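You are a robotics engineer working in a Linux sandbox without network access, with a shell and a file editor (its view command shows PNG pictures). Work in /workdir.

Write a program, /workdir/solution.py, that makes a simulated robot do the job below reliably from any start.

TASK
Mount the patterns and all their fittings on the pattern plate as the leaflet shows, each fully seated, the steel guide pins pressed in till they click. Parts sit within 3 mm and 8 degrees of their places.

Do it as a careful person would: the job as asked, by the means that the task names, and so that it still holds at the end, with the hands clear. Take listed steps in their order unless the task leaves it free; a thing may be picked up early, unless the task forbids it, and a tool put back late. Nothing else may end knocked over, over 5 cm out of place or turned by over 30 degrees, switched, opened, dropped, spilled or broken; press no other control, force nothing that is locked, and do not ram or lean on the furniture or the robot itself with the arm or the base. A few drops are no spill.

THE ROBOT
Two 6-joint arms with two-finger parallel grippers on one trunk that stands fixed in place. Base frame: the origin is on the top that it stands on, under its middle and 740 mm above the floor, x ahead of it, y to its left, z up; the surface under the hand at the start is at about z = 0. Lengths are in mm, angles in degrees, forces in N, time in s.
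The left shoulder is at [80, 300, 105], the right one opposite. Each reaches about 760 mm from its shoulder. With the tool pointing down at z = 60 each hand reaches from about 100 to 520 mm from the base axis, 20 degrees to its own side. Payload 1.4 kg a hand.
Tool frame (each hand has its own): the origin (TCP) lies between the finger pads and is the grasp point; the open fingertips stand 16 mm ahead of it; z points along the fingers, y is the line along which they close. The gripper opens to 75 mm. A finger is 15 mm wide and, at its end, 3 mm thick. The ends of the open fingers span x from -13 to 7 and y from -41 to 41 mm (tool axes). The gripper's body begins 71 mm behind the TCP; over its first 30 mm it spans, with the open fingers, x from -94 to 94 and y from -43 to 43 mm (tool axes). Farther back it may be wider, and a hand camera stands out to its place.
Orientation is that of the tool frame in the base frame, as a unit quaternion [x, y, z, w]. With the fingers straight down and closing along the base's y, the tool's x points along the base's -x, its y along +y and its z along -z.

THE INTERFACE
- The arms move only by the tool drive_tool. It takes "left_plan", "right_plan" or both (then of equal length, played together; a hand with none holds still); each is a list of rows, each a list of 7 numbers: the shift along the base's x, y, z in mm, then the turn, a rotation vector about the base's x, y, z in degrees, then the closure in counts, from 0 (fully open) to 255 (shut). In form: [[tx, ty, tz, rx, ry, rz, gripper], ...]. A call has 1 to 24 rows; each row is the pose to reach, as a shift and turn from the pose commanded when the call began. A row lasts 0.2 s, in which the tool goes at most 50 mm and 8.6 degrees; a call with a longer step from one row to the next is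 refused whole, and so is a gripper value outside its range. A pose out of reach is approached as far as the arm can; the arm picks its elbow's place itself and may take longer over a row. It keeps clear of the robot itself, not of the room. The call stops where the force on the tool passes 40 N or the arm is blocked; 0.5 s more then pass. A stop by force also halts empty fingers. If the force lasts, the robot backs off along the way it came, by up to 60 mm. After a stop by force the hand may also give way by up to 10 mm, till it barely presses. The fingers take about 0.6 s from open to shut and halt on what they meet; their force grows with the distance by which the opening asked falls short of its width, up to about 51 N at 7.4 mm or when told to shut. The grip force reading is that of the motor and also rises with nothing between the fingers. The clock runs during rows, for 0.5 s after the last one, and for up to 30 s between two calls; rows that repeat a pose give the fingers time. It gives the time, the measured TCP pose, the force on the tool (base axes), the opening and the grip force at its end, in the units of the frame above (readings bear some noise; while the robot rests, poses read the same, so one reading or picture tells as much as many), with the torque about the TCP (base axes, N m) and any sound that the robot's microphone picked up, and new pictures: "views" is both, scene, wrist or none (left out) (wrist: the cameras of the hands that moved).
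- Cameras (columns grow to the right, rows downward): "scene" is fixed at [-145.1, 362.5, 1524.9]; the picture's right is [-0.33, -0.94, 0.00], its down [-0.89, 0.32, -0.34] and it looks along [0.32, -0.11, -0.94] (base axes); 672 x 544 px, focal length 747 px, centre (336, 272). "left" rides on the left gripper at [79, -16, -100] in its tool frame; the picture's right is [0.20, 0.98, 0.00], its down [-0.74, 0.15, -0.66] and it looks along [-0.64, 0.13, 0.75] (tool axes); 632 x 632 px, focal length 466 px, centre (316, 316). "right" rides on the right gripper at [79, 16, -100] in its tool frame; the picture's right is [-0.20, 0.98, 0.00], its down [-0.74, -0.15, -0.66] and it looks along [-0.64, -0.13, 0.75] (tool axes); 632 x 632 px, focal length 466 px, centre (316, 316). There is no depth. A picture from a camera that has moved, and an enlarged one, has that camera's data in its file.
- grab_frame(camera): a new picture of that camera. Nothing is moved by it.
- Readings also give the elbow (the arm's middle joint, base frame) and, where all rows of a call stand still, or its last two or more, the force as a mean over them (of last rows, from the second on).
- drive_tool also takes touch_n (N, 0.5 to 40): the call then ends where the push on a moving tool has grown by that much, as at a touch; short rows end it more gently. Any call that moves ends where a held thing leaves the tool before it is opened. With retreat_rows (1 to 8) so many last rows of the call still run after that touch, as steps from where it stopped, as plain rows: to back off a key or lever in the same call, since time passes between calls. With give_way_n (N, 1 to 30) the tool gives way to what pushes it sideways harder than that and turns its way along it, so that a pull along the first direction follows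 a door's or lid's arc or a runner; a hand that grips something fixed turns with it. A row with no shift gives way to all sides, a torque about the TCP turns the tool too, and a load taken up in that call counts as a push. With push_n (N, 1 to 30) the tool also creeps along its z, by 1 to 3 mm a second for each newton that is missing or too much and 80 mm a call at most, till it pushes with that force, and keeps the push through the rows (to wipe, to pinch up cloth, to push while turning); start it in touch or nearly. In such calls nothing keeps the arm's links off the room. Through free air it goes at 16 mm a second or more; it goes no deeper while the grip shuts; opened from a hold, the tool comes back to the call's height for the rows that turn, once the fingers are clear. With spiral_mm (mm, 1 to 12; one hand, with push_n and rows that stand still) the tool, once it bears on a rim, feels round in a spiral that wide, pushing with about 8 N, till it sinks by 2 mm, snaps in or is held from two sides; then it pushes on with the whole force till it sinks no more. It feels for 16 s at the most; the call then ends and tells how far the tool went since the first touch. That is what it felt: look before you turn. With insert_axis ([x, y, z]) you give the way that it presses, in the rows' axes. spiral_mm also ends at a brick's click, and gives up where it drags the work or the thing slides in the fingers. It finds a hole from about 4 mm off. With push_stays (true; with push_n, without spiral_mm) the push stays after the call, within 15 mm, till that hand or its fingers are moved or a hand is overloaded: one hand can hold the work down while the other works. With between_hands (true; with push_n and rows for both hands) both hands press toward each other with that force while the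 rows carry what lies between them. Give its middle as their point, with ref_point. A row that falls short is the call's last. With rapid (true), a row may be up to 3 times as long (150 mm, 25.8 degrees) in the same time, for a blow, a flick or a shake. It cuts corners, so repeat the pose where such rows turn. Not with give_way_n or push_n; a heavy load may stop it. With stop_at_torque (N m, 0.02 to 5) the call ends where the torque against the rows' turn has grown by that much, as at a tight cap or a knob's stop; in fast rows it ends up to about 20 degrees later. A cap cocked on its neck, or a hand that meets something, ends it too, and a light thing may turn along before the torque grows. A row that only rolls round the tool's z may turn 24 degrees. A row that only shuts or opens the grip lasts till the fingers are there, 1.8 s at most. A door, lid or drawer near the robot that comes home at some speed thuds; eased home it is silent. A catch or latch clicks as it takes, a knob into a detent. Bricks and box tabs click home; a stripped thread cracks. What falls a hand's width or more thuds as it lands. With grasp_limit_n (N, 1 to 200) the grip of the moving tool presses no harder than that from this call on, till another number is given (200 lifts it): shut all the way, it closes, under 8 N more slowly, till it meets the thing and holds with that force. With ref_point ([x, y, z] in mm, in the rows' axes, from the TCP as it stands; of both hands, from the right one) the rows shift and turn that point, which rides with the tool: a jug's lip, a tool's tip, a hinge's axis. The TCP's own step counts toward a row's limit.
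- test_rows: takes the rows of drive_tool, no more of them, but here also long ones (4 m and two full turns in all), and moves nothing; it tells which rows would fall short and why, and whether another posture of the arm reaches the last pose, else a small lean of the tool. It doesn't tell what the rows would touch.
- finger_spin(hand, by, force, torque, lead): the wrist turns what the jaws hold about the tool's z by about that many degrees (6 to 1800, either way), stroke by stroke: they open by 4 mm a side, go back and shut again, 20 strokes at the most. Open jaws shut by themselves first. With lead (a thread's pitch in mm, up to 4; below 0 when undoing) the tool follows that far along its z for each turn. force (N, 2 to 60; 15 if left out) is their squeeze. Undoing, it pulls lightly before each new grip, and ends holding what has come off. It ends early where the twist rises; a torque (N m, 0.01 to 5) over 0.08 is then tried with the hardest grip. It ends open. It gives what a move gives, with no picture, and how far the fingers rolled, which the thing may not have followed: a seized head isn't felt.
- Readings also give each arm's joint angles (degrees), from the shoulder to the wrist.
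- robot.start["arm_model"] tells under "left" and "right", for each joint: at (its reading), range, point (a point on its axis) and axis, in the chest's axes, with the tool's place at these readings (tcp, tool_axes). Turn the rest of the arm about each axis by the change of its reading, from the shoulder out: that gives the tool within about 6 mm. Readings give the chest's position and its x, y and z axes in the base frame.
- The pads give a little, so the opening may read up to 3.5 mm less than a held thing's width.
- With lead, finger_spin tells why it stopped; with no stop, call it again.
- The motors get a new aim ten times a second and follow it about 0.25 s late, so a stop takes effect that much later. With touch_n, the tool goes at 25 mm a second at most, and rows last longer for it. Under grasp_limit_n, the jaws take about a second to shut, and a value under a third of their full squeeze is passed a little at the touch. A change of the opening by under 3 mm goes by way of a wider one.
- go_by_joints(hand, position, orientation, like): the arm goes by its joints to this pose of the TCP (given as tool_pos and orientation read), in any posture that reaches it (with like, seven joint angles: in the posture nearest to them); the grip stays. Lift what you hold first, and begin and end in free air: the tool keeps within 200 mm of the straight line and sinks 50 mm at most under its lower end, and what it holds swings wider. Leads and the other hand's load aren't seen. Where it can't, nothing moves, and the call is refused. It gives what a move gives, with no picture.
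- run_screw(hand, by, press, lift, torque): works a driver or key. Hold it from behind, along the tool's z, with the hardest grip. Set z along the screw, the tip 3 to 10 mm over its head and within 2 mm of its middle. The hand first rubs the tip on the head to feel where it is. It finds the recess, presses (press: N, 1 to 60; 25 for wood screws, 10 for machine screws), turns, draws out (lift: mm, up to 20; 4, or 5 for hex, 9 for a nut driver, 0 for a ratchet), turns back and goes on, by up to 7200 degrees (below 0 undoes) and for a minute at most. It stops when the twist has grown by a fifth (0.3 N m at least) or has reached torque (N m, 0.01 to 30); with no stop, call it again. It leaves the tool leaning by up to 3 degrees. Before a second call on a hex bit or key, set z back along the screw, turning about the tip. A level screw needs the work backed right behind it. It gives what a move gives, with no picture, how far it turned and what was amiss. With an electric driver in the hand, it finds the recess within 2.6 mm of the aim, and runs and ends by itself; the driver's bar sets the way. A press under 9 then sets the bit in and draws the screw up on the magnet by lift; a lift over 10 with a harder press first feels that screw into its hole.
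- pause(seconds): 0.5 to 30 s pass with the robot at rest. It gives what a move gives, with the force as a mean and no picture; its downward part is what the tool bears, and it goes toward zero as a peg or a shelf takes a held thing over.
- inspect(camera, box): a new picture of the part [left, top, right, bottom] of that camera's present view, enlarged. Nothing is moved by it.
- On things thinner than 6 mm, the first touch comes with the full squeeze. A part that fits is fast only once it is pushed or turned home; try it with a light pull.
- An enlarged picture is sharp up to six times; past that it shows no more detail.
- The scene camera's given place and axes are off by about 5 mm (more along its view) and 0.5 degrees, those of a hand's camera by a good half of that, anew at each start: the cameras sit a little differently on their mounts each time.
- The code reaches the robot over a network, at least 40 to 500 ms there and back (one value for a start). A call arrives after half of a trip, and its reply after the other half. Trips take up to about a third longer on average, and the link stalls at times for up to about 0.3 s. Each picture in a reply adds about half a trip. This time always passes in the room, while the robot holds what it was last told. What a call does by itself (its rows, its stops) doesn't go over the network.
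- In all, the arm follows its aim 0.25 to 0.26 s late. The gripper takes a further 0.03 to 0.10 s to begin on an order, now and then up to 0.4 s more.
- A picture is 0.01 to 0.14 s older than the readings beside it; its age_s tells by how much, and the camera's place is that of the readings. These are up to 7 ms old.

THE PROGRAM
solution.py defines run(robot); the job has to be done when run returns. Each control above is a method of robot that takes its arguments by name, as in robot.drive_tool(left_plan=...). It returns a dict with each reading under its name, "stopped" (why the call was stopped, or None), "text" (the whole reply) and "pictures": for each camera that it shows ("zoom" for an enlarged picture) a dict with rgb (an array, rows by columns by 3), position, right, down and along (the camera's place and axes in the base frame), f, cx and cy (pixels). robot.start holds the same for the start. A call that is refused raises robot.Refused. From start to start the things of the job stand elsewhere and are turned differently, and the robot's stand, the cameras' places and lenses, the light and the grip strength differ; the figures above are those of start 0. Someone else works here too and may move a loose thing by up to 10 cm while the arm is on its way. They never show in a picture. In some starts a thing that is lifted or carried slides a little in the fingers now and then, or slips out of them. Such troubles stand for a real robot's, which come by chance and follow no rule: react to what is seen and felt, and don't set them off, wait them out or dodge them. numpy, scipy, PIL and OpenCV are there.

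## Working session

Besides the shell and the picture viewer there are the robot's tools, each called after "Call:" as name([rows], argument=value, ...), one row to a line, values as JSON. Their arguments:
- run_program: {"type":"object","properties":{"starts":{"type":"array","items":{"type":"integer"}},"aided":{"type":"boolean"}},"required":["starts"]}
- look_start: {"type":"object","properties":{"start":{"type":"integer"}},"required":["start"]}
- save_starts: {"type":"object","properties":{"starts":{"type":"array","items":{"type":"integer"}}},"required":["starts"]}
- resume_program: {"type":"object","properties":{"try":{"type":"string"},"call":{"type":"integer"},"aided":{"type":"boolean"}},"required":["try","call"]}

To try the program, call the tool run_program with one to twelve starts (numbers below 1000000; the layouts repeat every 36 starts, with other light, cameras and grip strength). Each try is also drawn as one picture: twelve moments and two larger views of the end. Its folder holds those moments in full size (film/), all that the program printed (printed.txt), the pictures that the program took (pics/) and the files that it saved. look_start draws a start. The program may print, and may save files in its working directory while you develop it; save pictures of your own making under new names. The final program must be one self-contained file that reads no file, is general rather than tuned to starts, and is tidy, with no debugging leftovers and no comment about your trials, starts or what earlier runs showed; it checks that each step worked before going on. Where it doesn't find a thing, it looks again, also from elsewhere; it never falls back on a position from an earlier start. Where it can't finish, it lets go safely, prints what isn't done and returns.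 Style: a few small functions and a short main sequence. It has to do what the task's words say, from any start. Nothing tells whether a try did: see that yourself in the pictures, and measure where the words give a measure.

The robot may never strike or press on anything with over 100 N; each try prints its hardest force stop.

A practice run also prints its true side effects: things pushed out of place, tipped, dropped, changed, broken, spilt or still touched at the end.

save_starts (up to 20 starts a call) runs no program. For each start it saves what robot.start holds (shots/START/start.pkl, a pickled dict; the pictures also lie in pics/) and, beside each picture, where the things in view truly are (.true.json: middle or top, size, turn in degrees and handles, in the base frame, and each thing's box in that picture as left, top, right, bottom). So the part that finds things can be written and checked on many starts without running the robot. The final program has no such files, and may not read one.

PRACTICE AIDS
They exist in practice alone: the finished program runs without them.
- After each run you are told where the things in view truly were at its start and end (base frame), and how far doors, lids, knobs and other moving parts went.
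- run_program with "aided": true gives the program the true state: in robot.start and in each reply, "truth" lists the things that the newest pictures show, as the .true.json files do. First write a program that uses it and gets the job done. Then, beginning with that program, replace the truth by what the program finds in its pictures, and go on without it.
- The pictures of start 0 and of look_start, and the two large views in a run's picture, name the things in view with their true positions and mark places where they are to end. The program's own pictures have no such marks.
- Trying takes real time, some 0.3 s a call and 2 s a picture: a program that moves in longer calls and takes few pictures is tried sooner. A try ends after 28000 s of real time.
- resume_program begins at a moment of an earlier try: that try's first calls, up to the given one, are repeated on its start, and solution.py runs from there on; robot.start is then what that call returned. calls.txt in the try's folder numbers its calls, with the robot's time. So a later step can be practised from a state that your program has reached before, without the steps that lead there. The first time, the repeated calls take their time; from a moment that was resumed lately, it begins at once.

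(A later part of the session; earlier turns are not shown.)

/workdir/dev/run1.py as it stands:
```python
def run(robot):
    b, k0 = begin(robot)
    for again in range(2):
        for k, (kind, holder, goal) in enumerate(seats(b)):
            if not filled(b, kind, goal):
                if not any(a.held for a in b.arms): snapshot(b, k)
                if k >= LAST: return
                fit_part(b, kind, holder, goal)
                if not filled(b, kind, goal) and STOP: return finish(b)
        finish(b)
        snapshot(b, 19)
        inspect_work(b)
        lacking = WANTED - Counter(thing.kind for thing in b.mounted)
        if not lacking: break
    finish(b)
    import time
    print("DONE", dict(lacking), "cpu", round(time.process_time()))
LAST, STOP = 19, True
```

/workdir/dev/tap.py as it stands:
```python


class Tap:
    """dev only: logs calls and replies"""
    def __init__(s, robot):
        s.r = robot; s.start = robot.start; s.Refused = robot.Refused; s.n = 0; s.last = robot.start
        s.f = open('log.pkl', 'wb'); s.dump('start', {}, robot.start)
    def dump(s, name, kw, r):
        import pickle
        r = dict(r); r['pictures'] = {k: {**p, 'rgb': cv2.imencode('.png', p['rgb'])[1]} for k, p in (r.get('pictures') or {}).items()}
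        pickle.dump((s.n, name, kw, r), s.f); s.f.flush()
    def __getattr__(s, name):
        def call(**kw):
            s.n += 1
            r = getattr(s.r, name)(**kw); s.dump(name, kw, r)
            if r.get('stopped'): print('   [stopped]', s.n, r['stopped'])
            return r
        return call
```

Call:
run_program(starts=[1,2,3,4,5,6,7,10])

```text
start 1: the program crashed; ended at 597 s after 294 calls; force stops 0; side effects: none; picture: runs/032_start1/film.png
truly, at the start (base frame, mm): flange pattern middle [300.0, 247.0, 17.0], turned -121.0 degrees; wheel pattern middle [139.0, 166.0, 16.0], turned 132.0 degrees; bearing pattern middle [85.0, -65.0, 25.0], turned 93.0 degrees; lever pattern middle [386.0, 211.0, 16.0], turned -89.0 degrees; sprue base middle [643.0, -413.0, 13.0], turned 31.0 degrees; runner bar middle [514.0, 128.0, 12.0], turned 90.0 degrees; runner bar middle [588.0, 244.0, 12.0], turned 98.0 degrees; gate block middle [637.0, -494.0, 9.0], turned 96.0 degrees; gate block middle [196.0, -346.0, 9.0], turned -30.0 degrees; gate block middle [607.0, -556.0, 9.0], turned 41.0 degrees; gate block middle [337.0, -365.0, 9.0], turned -45.0 degrees; core print middle [173.0, -416.0, 16.0], turned -26.0 degrees; core print middle [99.0, -489.0, 16.0], turned -73.0 degrees; core print middle [480.0, -595.0, 16.0], turned 88.0 degrees; riser pin middle [452.0, -320.0, 31.0], turned 66.0 degrees; riser pin middle [336.0, -581.0, 31.0], turned -174.0 degrees
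truly, at the end (base frame, mm): flange pattern middle [300.0, 247.0, 17.0], turned -121.0 degrees; wheel pattern middle [139.0, 166.0, 16.0], turned 132.0 degrees; bearing pattern middle [85.0, -65.0, 25.0], turned 93.0 degrees; lever pattern middle [386.0, 211.0, 16.0], turned -89.0 degrees; sprue base middle [584.0, -368.0, 13.0], turned 18.0 degrees; runner bar middle [350.0, 14.0, 26.0], turned 89.0 degrees; runner bar middle [350.0, -174.0, 26.0], turned -89.0 degrees; gate block middle [637.0, -494.0, 9.0], turned 96.0 degrees; gate block middle [196.0, -346.0, 9.0], turned -30.0 degrees; gate block middle [607.0, -556.0, 9.0], turned 41.0 degrees; gate block middle [337.0, -365.0, 9.0], turned -45.0 degrees; core print middle [173.0, -416.0, 16.0], turned -26.0 degrees; core print middle [99.0, -489.0, 16.0], turned -73.0 degrees; core print middle [480.0, -595.0, 16.0], turned 88.0 degrees; riser pin middle [452.0, -320.0, 31.0], turned 66.0 degrees; riser pin middle [336.0, -581.0, 31.0], turned -174.0 degrees
survey 153 23 Counter({'core print': 1}) [('wheel pattern', 0.59), ('guide pin', 0.55)]
FAILURE 291 sprue base it is not where it was
Traceback (most recent call last):
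  File "solution.py", line 1786, in run
    fit_part(b, kind, holder, goal)
    ~~~~~~~~^^^^^^^^^^^^^^^^^^^^^^^
  File "solution.py", line 1645, in fit_part
    thing, move = choose(bench, kind, goal)
                  ~~~~~~^^^^^^^^^^^^^^^^^^^
  File "solution.py", line 1626, in choose
    search(bench, *bench.last_seen.popitem())
    ~~~~~~^^^^^^^^^^^^^^^^^^^^^^^^^^^^^^^^^^^
  File "solution.py", line 1162, in search
    identify(bench, list(sweep(bench, arm, places, 2)))
                    ~~~~^^^^^^^^^^^^^^^^^^^^^^^^^^^^^^
  File "solution.py", line 984, in views_from
    bench.travel(arm, q, room)
    ~~~~~~~~~~~~^^^^^^^^^^^^^^
  File "solution.py", line 922, in travel
    arm.follow(find_route(arm, room or self.room(arm, arm.held), goal, load))
               ~~~~~~~~~~^^^^^^^^^^^^^^^^^^^^^^^^^^^^^^^^^^^^^^^^^^^^^^^^^^^
  File "solution.py", line 824, in find_route
    path = blend(corners, np.interp(np.arange(0, lengths[-1], 18), lengths, np.arange(len(corners))))
                                    ~~~~~~~~~^^^^^^^^^^^^^^^^^^^^
ValueError: arange: cannot compute length

start 2: the program ran to its end; ended at 1505 s after 746 calls; force stops 0; side effects: none; picture: runs/032_start2/film.png
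truly, at the start (base frame, mm): flange pattern middle [201.0, 411.0, 17.0], turned 66.0 degrees; wheel pattern middle [307.0, 371.0, 16.0], turned 0.0 degrees; bearing pattern middle [419.0, 378.0, 25.0], turned -100.0 degrees; lever pattern middle [572.0, 377.0, 16.0], turned 66.0 degrees; sprue base middle [355.0, -400.0, 13.0], turned -15.0 degrees; runner bar middle [260.0, 569.0, 12.0], turned -178.0 degrees; runner bar middle [417.0, 519.0, 12.0], turned -89.0 degrees; gate block middle [198.0, -7.0, 9.0], turned 108.0 degrees; gate block middle [438.0, -177.0, 9.0], turned 98.0 degrees; gate block middle [497.0, -29.0, 9.0], turned 35.0 degrees; gate block middle [500.0, 25.0, 9.0], turned 32.0 degrees; core print middle [625.0, -292.0, 16.0], turned 46.0 degrees; core print middle [190.0, -381.0, 16.0], turned 95.0 degrees; core print middle [125.0, -68.0, 16.0], turned -13.0 degrees; riser pin middle [188.0, -145.0, 31.0], turned 170.0 degrees; riser pin middle [289.0, -158.0, 31.0], turned -156.0 degrees
truly, at the end (base frame, mm): flange pattern middle [412.0, 198.0, 31.0], turned -90.0 degrees; wheel pattern middle [414.0, 42.0, 30.0], turned -49.0 degrees; bearing pattern middle [295.0, 199.0, 39.0], turned 90.0 degrees; lever pattern middle [291.0, 19.0, 30.0], turned -90.0 degrees; sprue base middle [350.0, 120.0, 27.0], turned 63.0 degrees; runner bar middle [349.0, 214.0, 26.0], turned 90.0 degrees; runner bar middle [349.0, 26.0, 26.0], turned -90.0 degrees; gate block middle [327.0, 197.0, 23.0], turned 89.0 degrees; gate block middle [372.0, 41.0, 23.0], turned 90.0 degrees; gate block middle [327.0, 42.0, 23.0], turned 90.0 degrees; gate block middle [372.0, 198.0, 23.0], turned 90.0 degrees; core print middle [414.0, 41.0, 50.0], turned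 87.0 degrees; core print middle [291.0, 42.0, 50.0], turned -52.0 degrees; core print middle [411.0, 198.0, 53.0], turned 32.0 degrees; riser pin middle [350.0, 268.0, 57.0], turned -129.0 degrees; riser pin middle [349.0, -28.0, 57.0], turned -141.0 degrees
survey 98 25 Counter() [('wheel pattern', 0.61), ('core print', 0.45)]
FAILURE 266 bearing pattern it is not where it was
DONE {} cpu 79

start 3: the program ran to its end; ended at 1109 s after 581 calls; force stops 0; side effects: none; picture: runs/032_start3/film.png
truly, at the start (base frame, mm): flange pattern middle [110.0, 463.0, 17.0], turned 107.0 degrees; wheel pattern middle [114.0, 750.0, 16.0], turned -147.0 degrees; bearing pattern middle [323.0, 541.0, 25.0], turned -98.0 degrees; sprue base middle [642.0, -4.0, 13.0], turned -129.0 degrees; runner bar middle [190.0, 589.0, 12.0], turned -18.0 degrees; runner bar middle [467.0, 609.0, 12.0], turned 161.0 degrees; gate block middle [102.0, -85.0, 9.0], turned 156.0 degrees; gate block middle [146.0, 58.0, 9.0], turned 32.0 degrees; gate block middle [363.0, -203.0, 9.0], turned 2.0 degrees; gate block middle [364.0, -5.0, 9.0], turned 70.0 degrees; core print middle [445.0, 3.0, 16.0], turned 131.0 degrees; core print middle [253.0, 24.0, 16.0], turned 100.0 degrees; core print middle [459.0, 322.0, 16.0], turned -12.0 degrees; riser pin middle [479.0, 154.0, 31.0], turned 65.0 degrees; sprue pin middle [511.0, -21.0, 41.0], turned -20.0 degrees; guide pin middle [119.0, -5.0, 32.0], turned -67.0 degrees
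truly, at the end (base frame, mm): flange pattern middle [362.0, 348.0, 31.0], turned 90.0 degrees; bearing pattern middle [266.0, 348.0, 40.0], turned -90.0 degrees; lever pattern middle [415.0, 764.0, 16.0], turned 80.0 degrees; sprue base middle [300.0, 270.0, 27.0], turned -112.0 degrees; runner bar middle [300.0, 176.0, 26.0], turned -90.0 degrees; runner bar middle [300.0, 365.0, 26.0], turned 90.0 degrees; gate block middle [102.0, -85.0, 9.0], turned 156.0 degrees; gate block middle [146.0, 58.0, 9.0], turned 32.0 degrees; gate block middle [363.0, -203.0, 9.0], turned 2.0 degrees; core print middle [445.0, 3.0, 16.0], turned 131.0 degrees; riser pin middle [297.0, -220.0, 14.0], turned 177.0 degrees; sprue pin middle [511.0, -21.0, 41.0], turned -20.0 degrees; guide pin middle [119.0, -5.0, 32.0], turned -67.0 degrees; guide pin middle [13.0, 84.0, 32.0], turned -38.0 degrees; pattern plate middle [300.0, 270.0, 17.0], turned -90.0 degrees
survey 99 20 Counter() []
FAILURE 276 bearing pattern it slipped out of the fingers
FAILURE 362 bearing pattern it is nowhere to be seen
FAILURE 415 bearing pattern it is nowhere to be seen
FAILURE 470 bearing pattern it is nowhere to be seen
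FAILURE 525 bearing pattern it is nowhere to be seen
FAILURE 578 bearing pattern it is nowhere to be seen
A bearing pattern could not be mounted: it slipped out of the fingers; it is nowhere to be seen.

start 4: the program ran to its end; ended at 1786 s after 959 calls; force stops 0; side effects: none; picture: runs/032_start4/film.png
truly, at the start (base frame, mm): flange pattern middle [169.0, 414.0, 17.0], turned 46.0 degrees; wheel pattern middle [487.0, 558.0, 16.0], turned -44.0 degrees; bearing pattern middle [516.0, 356.0, 25.0], turned -131.0 degrees; lever pattern middle [585.0, 534.0, 16.0], turned -91.0 degrees; sprue base middle [87.0, -85.0, 13.0], turned 1.0 degrees; runner bar middle [341.0, 510.0, 12.0], turned -131.0 degrees; runner bar middle [537.0, 715.0, 12.0], turned -131.0 degrees; gate block middle [493.0, -57.0, 9.0], turned -5.0 degrees; gate block middle [526.0, 183.0, 9.0], turned -85.0 degrees; gate block middle [585.0, -101.0, 9.0], turned -150.0 degrees; gate block middle [148.0, -186.0, 9.0], turned 162.0 degrees; core print middle [378.0, -270.0, 16.0], turned 142.0 degrees; core print middle [201.0, -219.0, 11.0], turned -90.0 degrees; core print middle [278.0, -17.0, 16.0], turned 77.0 degrees; riser pin middle [185.0, -22.0, 31.0], turned -39.0 degrees; riser pin middle [172.0, -110.0, 31.0], turned -145.0 degrees
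truly, at the end (base frame, mm): flange pattern middle [413.0, 298.0, 31.0], turned -90.0 degrees; wheel pattern middle [414.0, 142.0, 30.0], turned -108.0 degrees; bearing pattern middle [295.0, 298.0, 39.0], turned 90.0 degrees; sprue base middle [350.0, 220.0, 27.0], turned -74.0 degrees; runner bar middle [350.0, 314.0, 26.0], turned 90.0 degrees; gate block middle [372.0, 299.0, 23.0], turned 90.0 degrees; gate block middle [327.0, 299.0, 23.0], turned -90.0 degrees; core print middle [413.0, 297.0, 53.0], turned 136.0 degrees; riser pin middle [350.0, 368.0, 57.0], turned -53.0 degrees; sprue pin middle [349.0, 220.0, 69.0], turned -120.0 degrees; guide pin middle [267.0, 383.0, 55.0], turned -62.0 degrees; guide pin middle [433.0, 57.0, 54.0], turned -12.0 degrees
survey 103 24 Counter() [('wheel pattern', 0.66), ('core print', 0.57)]
FAILURE 450 gate block it is not where it was
FAILURE 634 core print it is not where it was
FAILURE 672 core print the arm was stopped short
FAILURE 679 core print it is not where it was
FAILURE 840 guide pin the arm was stopped short
DONE {} cpu 94

start 5: the program ran to its end; ended at 1760 s after 903 calls; force stops 0; side effects: none; picture: runs/032_start5/film.png
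truly, at the start (base frame, mm): flange pattern middle [341.0, 448.0, 17.0], turned 35.0 degrees; wheel pattern middle [519.0, 269.0, 16.0], turned -178.0 degrees; lever pattern middle [520.0, 391.0, 16.0], turned 52.0 degrees; sprue base middle [505.0, 141.0, 13.0], turned 177.0 degrees; runner bar middle [194.0, 637.0, 12.0], turned 155.0 degrees; runner bar middle [573.0, 517.0, 12.0], turned -151.0 degrees; gate block middle [295.0, -105.0, 9.0], turned -113.0 degrees; gate block middle [647.0, -186.0, 9.0], turned 8.0 degrees; gate block middle [105.0, 72.0, 9.0], turned -156.0 degrees; gate block middle [303.0, -332.0, 9.0], turned -21.0 degrees; core print middle [158.0, -18.0, 16.0], turned 108.0 degrees; core print middle [483.0, -60.0, 16.0], turned -108.0 degrees; core print middle [621.0, -121.0, 16.0], turned 140.0 degrees; riser pin middle [191.0, -180.0, 31.0], turned -163.0 degrees; riser pin middle [392.0, -131.0, 31.0], turned 99.0 degrees; sprue pin middle [543.0, 15.0, 41.0], turned 1.0 degrees
truly, at the end (base frame, mm): flange pattern middle [412.0, 248.0, 31.0], turned 90.0 degrees; wheel pattern middle [414.0, 92.0, 30.0], turned 159.0 degrees; bearing pattern middle [295.0, 249.0, 39.0], turned -90.0 degrees; lever pattern middle [291.0, 69.0, 30.0], turned -90.0 degrees; sprue base middle [350.0, 170.0, 27.0], turned 116.0 degrees; runner bar middle [349.0, 264.0, 26.0], turned 90.0 degrees; runner bar middle [349.0, 76.0, 26.0], turned -90.0 degrees; gate block middle [372.0, 248.0, 23.0], turned -90.0 degrees; gate block middle [371.0, 93.0, 23.0], turned -90.0 degrees; gate block middle [326.0, 247.0, 23.0], turned -90.0 degrees; gate block middle [327.0, 92.0, 23.0], turned 90.0 degrees; core print middle [414.0, 93.0, 50.0], turned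 149.0 degrees; core print middle [412.0, 247.0, 53.0], turned -59.0 degrees; core print middle [291.0, 91.0, 50.0], turned -173.0 degrees; riser pin middle [349.0, 318.0, 57.0], turned -85.0 degrees; riser pin middle [349.0, 22.0, 57.0], turned 125.0 degrees
survey 103 23 Counter() [('wheel pattern', 0.6)]
FAILURE 415 gate block it is out of reach
FAILURE 503 gate block it does not go into its seat
DONE {} cpu 86

start 6: the program ran to its end; ended at 450 s after 185 calls; force stops 0; side effects: none; picture: runs/032_start6/film.png
truly, at the start (base frame, mm): flange pattern middle [168.0, -40.0, 17.0], turned 104.0 degrees; wheel pattern middle [371.0, 162.0, 16.0], turned -19.0 degrees; bearing pattern middle [329.0, 306.0, 25.0], turned 179.0 degrees; lever pattern middle [696.0, 259.0, 16.0], turned -65.0 degrees; sprue base middle [613.0, -355.0, 13.0], turned -138.0 degrees; runner bar middle [211.0, 198.0, 12.0], turned -13.0 degrees; runner bar middle [445.0, 407.0, 12.0], turned -11.0 degrees; gate block middle [353.0, -307.0, 9.0], turned 112.0 degrees; gate block middle [329.0, -363.0, 9.0], turned 78.0 degrees; gate block middle [281.0, -333.0, 9.0], turned -103.0 degrees; core print middle [521.0, -278.0, 16.0], turned -46.0 degrees; core print middle [107.0, -493.0, 16.0], turned 17.0 degrees; core print middle [326.0, -587.0, 16.0], turned 81.0 degrees; riser pin middle [272.0, -606.0, 31.0], turned 144.0 degrees; riser pin middle [599.0, -442.0, 31.0], turned 42.0 degrees; sprue pin middle [551.0, -509.0, 12.0], turned 92.0 degrees
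truly, at the end (base frame, mm): flange pattern middle [168.0, -40.0, 17.0], turned 104.0 degrees; wheel pattern middle [371.0, 162.0, 16.0], turned -19.0 degrees; bearing pattern middle [329.0, 306.0, 25.0], turned 179.0 degrees; lever pattern middle [696.0, 259.0, 16.0], turned -65.0 degrees; sprue base middle [613.0, -355.0, 13.0], turned -138.0 degrees; runner bar middle [211.0, 198.0, 12.0], turned -13.0 degrees; runner bar middle [445.0, 407.0, 12.0], turned -11.0 degrees; gate block middle [353.0, -307.0, 9.0], turned 112.0 degrees; gate block middle [329.0, -363.0, 9.0], turned 78.0 degrees; gate block middle [518.0, -196.0, 9.0], turned 134.0 degrees; gate block middle [281.0, -333.0, 9.0], turned -103.0 degrees; core print middle [521.0, -278.0, 16.0], turned -46.0 degrees; core print middle [107.0, -493.0, 16.0], turned 17.0 degrees; core print middle [326.0, -587.0, 16.0], turned 81.0 degrees; riser pin middle [272.0, -606.0, 31.0], turned 144.0 degrees; riser pin middle [599.0, -442.0, 31.0], turned 42.0 degrees
survey 127 21 Counter() [('core print', 0.5), ('wheel pattern', 0.6)]
FAILURE 137 runner bar the arm was stopped short
FAILURE 148 runner bar the arm was stopped short
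FAILURE 159 runner bar the arm was stopped short
FAILURE 170 runner bar the arm was stopped short
FAILURE 181 runner bar the arm was stopped short
A runner bar could not be mounted: the arm was stopped short.

start 7: the program crashed; ended at 526 s after 258 calls; force stops 0; side effects: none; picture: runs/032_start7/film.png
truly, at the start (base frame, mm): flange pattern middle [151.0, 487.0, 17.0], turned -134.0 degrees; bearing pattern middle [463.0, 582.0, 25.0], turned -108.0 degrees; lever pattern middle [609.0, 603.0, 16.0], turned 71.0 degrees; sprue base middle [503.0, 41.0, 13.0], turned 77.0 degrees; runner bar middle [125.0, 688.0, 12.0], turned 170.0 degrees; runner bar middle [504.0, 718.0, 12.0], turned -15.0 degrees; gate block middle [155.0, 239.0, 9.0], turned -137.0 degrees; gate block middle [191.0, 125.0, 9.0], turned 15.0 degrees; gate block middle [512.0, 356.0, 9.0], turned -6.0 degrees; gate block middle [180.0, 61.0, 9.0], turned 109.0 degrees; core print middle [193.0, 1.0, 16.0], turned -11.0 degrees; core print middle [586.0, -25.0, 16.0], turned 31.0 degrees; core print middle [217.0, -156.0, 16.0], turned -87.0 degrees; riser pin middle [261.0, 68.0, 31.0], turned -70.0 degrees; riser pin middle [387.0, 54.0, 31.0], turned -6.0 degrees; sprue pin middle [625.0, 47.0, 41.0], turned 32.0 degrees
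truly, at the end (base frame, mm): flange pattern middle [151.0, 487.0, 17.0], turned -134.0 degrees; wheel pattern middle [312.0, 693.0, 16.0], turned -4.0 degrees; lever pattern middle [609.0, 603.0, 16.0], turned 71.0 degrees; sprue base middle [503.0, 41.0, 13.0], turned 77.0 degrees; runner bar middle [350.0, 226.0, 26.0], turned -90.0 degrees; runner bar middle [350.0, 413.0, 26.0], turned 90.0 degrees; gate block middle [155.0, 239.0, 9.0], turned -137.0 degrees; gate block middle [191.0, 125.0, 9.0], turned 15.0 degrees; gate block middle [512.0, 356.0, 9.0], turned -6.0 degrees; gate block middle [180.0, 61.0, 9.0], turned 109.0 degrees; core print middle [586.0, -25.0, 16.0], turned 31.0 degrees; core print middle [217.0, -156.0, 16.0], turned -87.0 degrees; sprue pin middle [625.0, 47.0, 41.0], turned 32.0 degrees; guide pin middle [197.0, 262.0, 32.0], turned -60.0 degrees; guide pin middle [163.0, -123.0, 32.0], turned -161.0 degrees; peg block middle [370.0, -65.0, 10.0], turned -90.0 degrees
survey 151 22 Counter() [('wheel pattern', 0.66)]
FAILURE 214 runner bar it is not where it was
FAILURE 255 sprue base it is not where it was
Traceback (most recent call last):
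  File "solution.py", line 1786, in run
    fit_part(b, kind, holder, goal)
    ~~~~~~~~^^^^^^^^^^^^^^^^^^^^^^^
  File "solution.py", line 1645, in fit_part
    thing, move = choose(bench, kind, goal)
                  ~~~~~~^^^^^^^^^^^^^^^^^^^
  File "solution.py", line 1626, in choose
    search(bench, *bench.last_seen.popitem())
    ~~~~~~^^^^^^^^^^^^^^^^^^^^^^^^^^^^^^^^^^^
  File "solution.py", line 1162, in search
    identify(bench, list(sweep(bench, arm, places, 2)))
                    ~~~~^^^^^^^^^^^^^^^^^^^^^^^^^^^^^^
  File "solution.py", line 984, in views_from
    bench.travel(arm, q, room)
    ~~~~~~~~~~~~^^^^^^^^^^^^^^
  File "solution.py", line 922, in travel
    arm.follow(find_route(arm, room or self.room(arm, arm.held), goal, load))
               ~~~~~~~~~~^^^^^^^^^^^^^^^^^^^^^^^^^^^^^^^^^^^^^^^^^^^^^^^^^^^
  File "solution.py", line 824, in find_route
    path = blend(corners, np.interp(np.arange(0, lengths[-1], 18), lengths, np.arange(len(corners))))
                                    ~~~~~~~~~^^^^^^^^^^^^^^^^^^^^
ValueError: arange: cannot compute length

start 10: the program ran to its end; ended at 1309 s after 710 calls; force stops 0; side effects: none; picture: runs/032_start10/film.png
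truly, at the start (base frame, mm): flange pattern middle [118.0, 521.0, 17.0], turned -44.0 degrees; wheel pattern middle [457.0, 554.0, 16.0], turned 74.0 degrees; bearing pattern middle [403.0, 459.0, 25.0], turned -10.0 degrees; lever pattern middle [572.0, 547.0, 16.0], turned -64.0 degrees; sprue base middle [571.0, -47.0, 13.0], turned -144.0 degrees; runner bar middle [106.0, 625.0, 12.0], turned -2.0 degrees; runner bar middle [603.0, 680.0, 12.0], turned 32.0 degrees; gate block middle [240.0, -25.0, 9.0], turned 53.0 degrees; gate block middle [300.0, -7.0, 9.0], turned -100.0 degrees; gate block middle [197.0, 270.0, 9.0], turned -96.0 degrees; gate block middle [365.0, -69.0, 9.0], turned 169.0 degrees; core print middle [398.0, -291.0, 16.0], turned -173.0 degrees; core print middle [402.0, -197.0, 25.0], turned 21.0 degrees; core print middle [148.0, 264.0, 16.0], turned -148.0 degrees; riser pin middle [338.0, -133.0, 40.0], turned -62.0 degrees; riser pin middle [150.0, -136.0, 31.0], turned -9.0 degrees
truly, at the end (base frame, mm): flange pattern middle [412.0, 298.0, 31.0], turned -91.0 degrees; wheel pattern middle [414.0, 142.0, 30.0], turned 21.0 degrees; bearing pattern middle [295.0, 298.0, 39.0], turned 90.0 degrees; lever pattern middle [292.0, 119.0, 30.0], turned -89.0 degrees; sprue base middle [350.0, 220.0, 27.0], turned 172.0 degrees; runner bar middle [349.0, 126.0, 26.0], turned -90.0 degrees; runner bar middle [349.0, 314.0, 26.0], turned 90.0 degrees; gate block middle [372.0, 299.0, 23.0], turned 90.0 degrees; gate block middle [327.0, 298.0, 23.0], turned -90.0 degrees; gate block middle [372.0, 142.0, 23.0], turned -90.0 degrees; gate block middle [327.0, 142.0, 23.0], turned -90.0 degrees; core print middle [414.0, 142.0,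 50.0], turned -126.0 degrees; core print middle [412.0, 298.0, 53.0], turned 74.0 degrees; core print middle [148.0, 264.0, 16.0], turned -148.0 degrees; riser pin middle [338.0, -133.0, 40.0], turned -62.0 degrees; riser pin middle [150.0, -136.0, 31.0], turned -9.0 degrees
survey 98 16 Counter() [('wheel pattern', 0.64), ('core print', 0.49)]
FAILURE 250 sprue base it slipped out of the fingers
FAILURE 251 sprue base the arm was stopped short
FAILURE 338 flange pattern it does not sit in its seat
FAILURE 679 core print no hand can take it
FAILURE 695 core print the arm was stopped short
FAILURE 698 core print the arm was stopped short
FAILURE 701 core print the arm was stopped short
FAILURE 704 core print the arm was stopped short
FAILURE 707 core print the arm was stopped short
A core print could not be mounted: no hand can take it; the arm was stopped short.
```

```bash
cd /workdir; F='^      settle\|    plate\|holder\|    held\|  down'; for s in 1 7; do echo "== $s"; grep -v "$F" runs/032_start$s/dbg.txt | tail -12 | cut -c1-200; done; echo == 6; grep -v "    plate\|holder\|    held" runs/032_start6/dbg.txt | head -14 | cut -c1-220; echo == 10;  grep -A40 "FAILURE 679" -B8 runs/032_start10/dbg.txt | cut -c1-220 | head -24; grep -B6 -A6 "FAILURE 250" runs/032_start10/dbg.txt | cut -c1-220
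```

```text
== 1
   peck 232 6 (0, 0) [0.3 0.2 9.3] [-0.2 -0.2  1.7] [-0.6 -0.6 -1.2 -0.1  0.2  0. ] [-2.8, -1.6, -1.2]
   check 238 runner bar [-0.2  0.8 -0.1 -0.1  0.6  0.5] 0.2 126 2
  runner bar [369. 371.  12.] up 1.0 left c0.2 w18.0 tilt 0 pad [ 6.  0. 12.] final True [340.  17.] call 241
    take [-0.7  0.5 -3.2 -0.3  0.4  0.1] 0.88 [-0.5 -2.   0.  -0.   0.  -0.4]
    grip 17.1 18.0 [ 0.1 -0.1  0.3 -0.2  0.  -0.2] [-0.2, 0.4, 0.5]
   peck 264 6 (0, 0) [-0.3 -0.2  9. ] [-0.6  0.8  4.1] [-1.2  0.2  3.8 -0.   0.2  0.2] [-0.4, 0.7, 0.7]
   peck 271 6 (1.2, 0) [-0.4  0.1  9. ] [-1.5  0.6  4. ] [-1.6  0.7  3.4 -0.1 -0.1  0.3] [-1.4, 1.0, 1.8]
   peck 278 6 (-1.2, 0) [ 0.2 -0.2  9.6] [-0.9 -1.1  3.1] [-0.7 -1.   2.7 -0.4  0.   0.1] [-0.4, -0.6, 1.9]
   check 284 runner bar [-0.4 -0.8  0.1  0.1 -0.1 -0.4] 0.2 120 1
  sprue base [ 638. -410.   13.] up 1.0 right c3.3 w46.0 tilt 30 pad [ 0.  0. 15.] final True [341. -78.] call 287
    gone sprue base [ 638.3 -409.8   12.5] 0.0
FAILURE 291 sprue base it is not where it was
== 7
FAILURE 214 runner bar it is not where it was
  runner bar [228. 625.  12.] up 1.0 left c1.2 w18.0 tilt -10 pad [ 6.  0. 13.] final True [370. 408.] call 216
    take [ 0.4  0.2  2.9 -0.1 -0.4  0.2] 0.65 [ 0.6  0.7  0.   0.   0.  -0.3]
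    grip 17.3 18.0 [ 0.7 -0.3  0.7 -0.   0.1  0. ] [-0.1, 0.5, 0.1]
   peck 239 6 (0, 0) [-0.1 -0.   7.5] [0.  0.6 3. ] [-0.1 -0.1  1.   0.   0.  -0.2] [-1.8, 0.4, 1.0]
   check 245 runner bar [-0.8 -1.3  1.9  1.3 -0.6  0.2] 3.5 130 9
   check 247 runner bar [-0.  -1.5 -0.2  2.1 -0.7  0.3] 2.5 102 5
   check 249 runner bar [-0.1 -1.6  0.3  2.2 -0.2  0.2] 3.0 107 18
   check 251 runner bar [-0.1 -1.5 -0.2  0.5 -1.4  0.2] 0.8 99 1
  sprue base [518.  29.  12.] up 1.0 left c1.9 w46.0 tilt 20 pad [ 0.  0. 14.] final True [368. 314.] call 253
    gone sprue base [517.5  29.2  12.5] 0.04
FAILURE 255 sprue base it is not where it was
== 6
    new wheel pattern [367.6 156.7  15.5] 0.6 1.0
survey 127 21 Counter() [('core print', 0.5), ('wheel pattern', 0.6)]
  runner bar [205. 196.  11.] up 1.0 left c6.0 w18.0 tilt 30 pad [ 6.  0. 15.] final True [ 339. -180.] call 129
    take [ 1.9  0.2  0.6  0.2 -0.   0.3] 0.91 [0. 0. 0. 0. 0. 0.]
      settle [-0.5 -0.7  0.9 -0.2 -0.1  0.1]
FAILURE 137 runner bar the arm was stopped short
  runner bar [205. 196.  11.] up 1.0 left c6.0 w18.0 tilt 30 pad [ 6.  0. 15.] final True [ 339. -180.] call 140
    take [ 1.9  0.2  0.5  0.2 -0.   0.3] 0.91 [0. 0. 0. 0. 0. 0.]
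      settle [ 1.3 -0.4 -0.1  0.1  0.2  0.1]
FAILURE 148 runner bar the arm was stopped short
  runner bar [205. 196.  11.] up 1.0 left c6.0 w18.0 tilt 30 pad [ 6.  0. 15.] final True [ 339. -180.] call 151
    take [ 2.1  0.3  0.4  0.2 -0.   0.3] 0.91 [0. 0. 0. 0. 0. 0.]
      settle [ 0.9 -0.3  1.2 -0.1  0.1  0.3]
FAILURE 159 runner bar the arm was stopped short
== 10
    held [-0.7  0.3 -0.4  0.1 -1.1 -0.1] 6 0
    plate [-0.3 -1.1  1.8  0.1 -0.1 -0.1] 0.7 201 [0.1 0.1 0.1 0.1 0.1 0.1]
    holder [ 0.3 -0.2 -0.1 -0.  -0.  -0. ] 0.29 17
      settle [ 0.3 -0.3 -2.3 -0.3  0.1 -0.1]
      settle [-0.6 -0.1 -1.1  0.   0.1  0.1]
   peck 671 11 (0, 0) [ 0.6  0.1 14.6] [0.4 0.8 3.8] [ 0.8  0.2 -1.7 -0.   0.  -0.1] [-0.2, -1.0, 1.9]
    plate [-0.8 -1.2  1.9  0.  -0.1 -0.2] 0.66 199 [0.1 0.1 0.1 0.1 0.1 0.1]
   check 677 core print [ 1.4  0.5 -0.9  0.3  0.1  0. ] -0.8 52 5
FAILURE 679 core print no hand can take it
    new core print [150.7 266.3  15.5] 0.91 1.0
  core print [151. 266.  16.] up 1.0 left c1.6 w22.0 tilt 0 pad [ 3.  2. 19.] final True [294. 144.] call 694
FAILURE 695 core print the arm was stopped short
  core print [151. 266.  16.] up 1.0 left c1.6 w22.0 tilt 0 pad [ 3.  2. 19.] final True [294. 144.] call 697
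FAILURE 698 core print the arm was stopped short
  core print [151. 266.  16.] up 1.0 left c1.6 w22.0 tilt 0 pad [ 3.  2. 19.] final True [294. 144.] call 700
FAILURE 701 core print the arm was stopped short
  core print [151. 266.  16.] up 1.0 left c1.6 w22.0 tilt 0 pad [ 3.  2. 19.] final True [294. 144.] call 703
FAILURE 704 core print the arm was stopped short
  core print [151. 266.  16.] up 1.0 left c1.6 w22.0 tilt 0 pad [ 3.  2. 19.] final True [294. 144.] call 706
FAILURE 707 core print the arm was stopped short
A core print could not be mounted: no hand can take it; the arm was stopped short.
   check 234 runner bar [-0.3 -0.1 -0.4 -0.8  0.6 -0.4] 0.7 132 5
  sprue base [575. -44.  12.] up 1.0 right c4.9 w46.0 tilt 40 pad [ 0.  0. 21.] final True [353. 222.] call 237
    take [-0.  -0.   2.2  0.  -0.2 -0.1] 1.0 [-0.4 -0.2  0.   0.   0.   1.5]
      settle [ 0.3 -0.2 -1.  -0.1 -0.1  0.1]
      settle [-0.6 -0.3  0.5  0.   0.1  0. ]
    grip 44.3 46.0 [ 0.  -0.1 -1.4 -0.1  0.  -0. ] [-1.5, 0.4, 1.0]
FAILURE 250 sprue base it slipped out of the fingers
   [stopped] 251 stopped in row 2 (right hand): the held thing left the tool; the commanded pose is now the measured one
FAILURE 251 sprue base the arm was stopped short
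    new sprue base [515.8 -68.2  12.5] 0.82 1.0
  sprue base [516. -68.  12.] up 1.0 left c4.7 w46.0 tilt 30 pad [ 0.  0. 15.] final True [353. 222.] call 261
    take [-0.3  0.1  4.  -0.3 -0.5  1. ] 1.0 [-0.6 -0.4  0.   0.   0.  -0.2]
      settle [ 0.  -0.1 -0.2 -0.  -0.2 -0. ]
```

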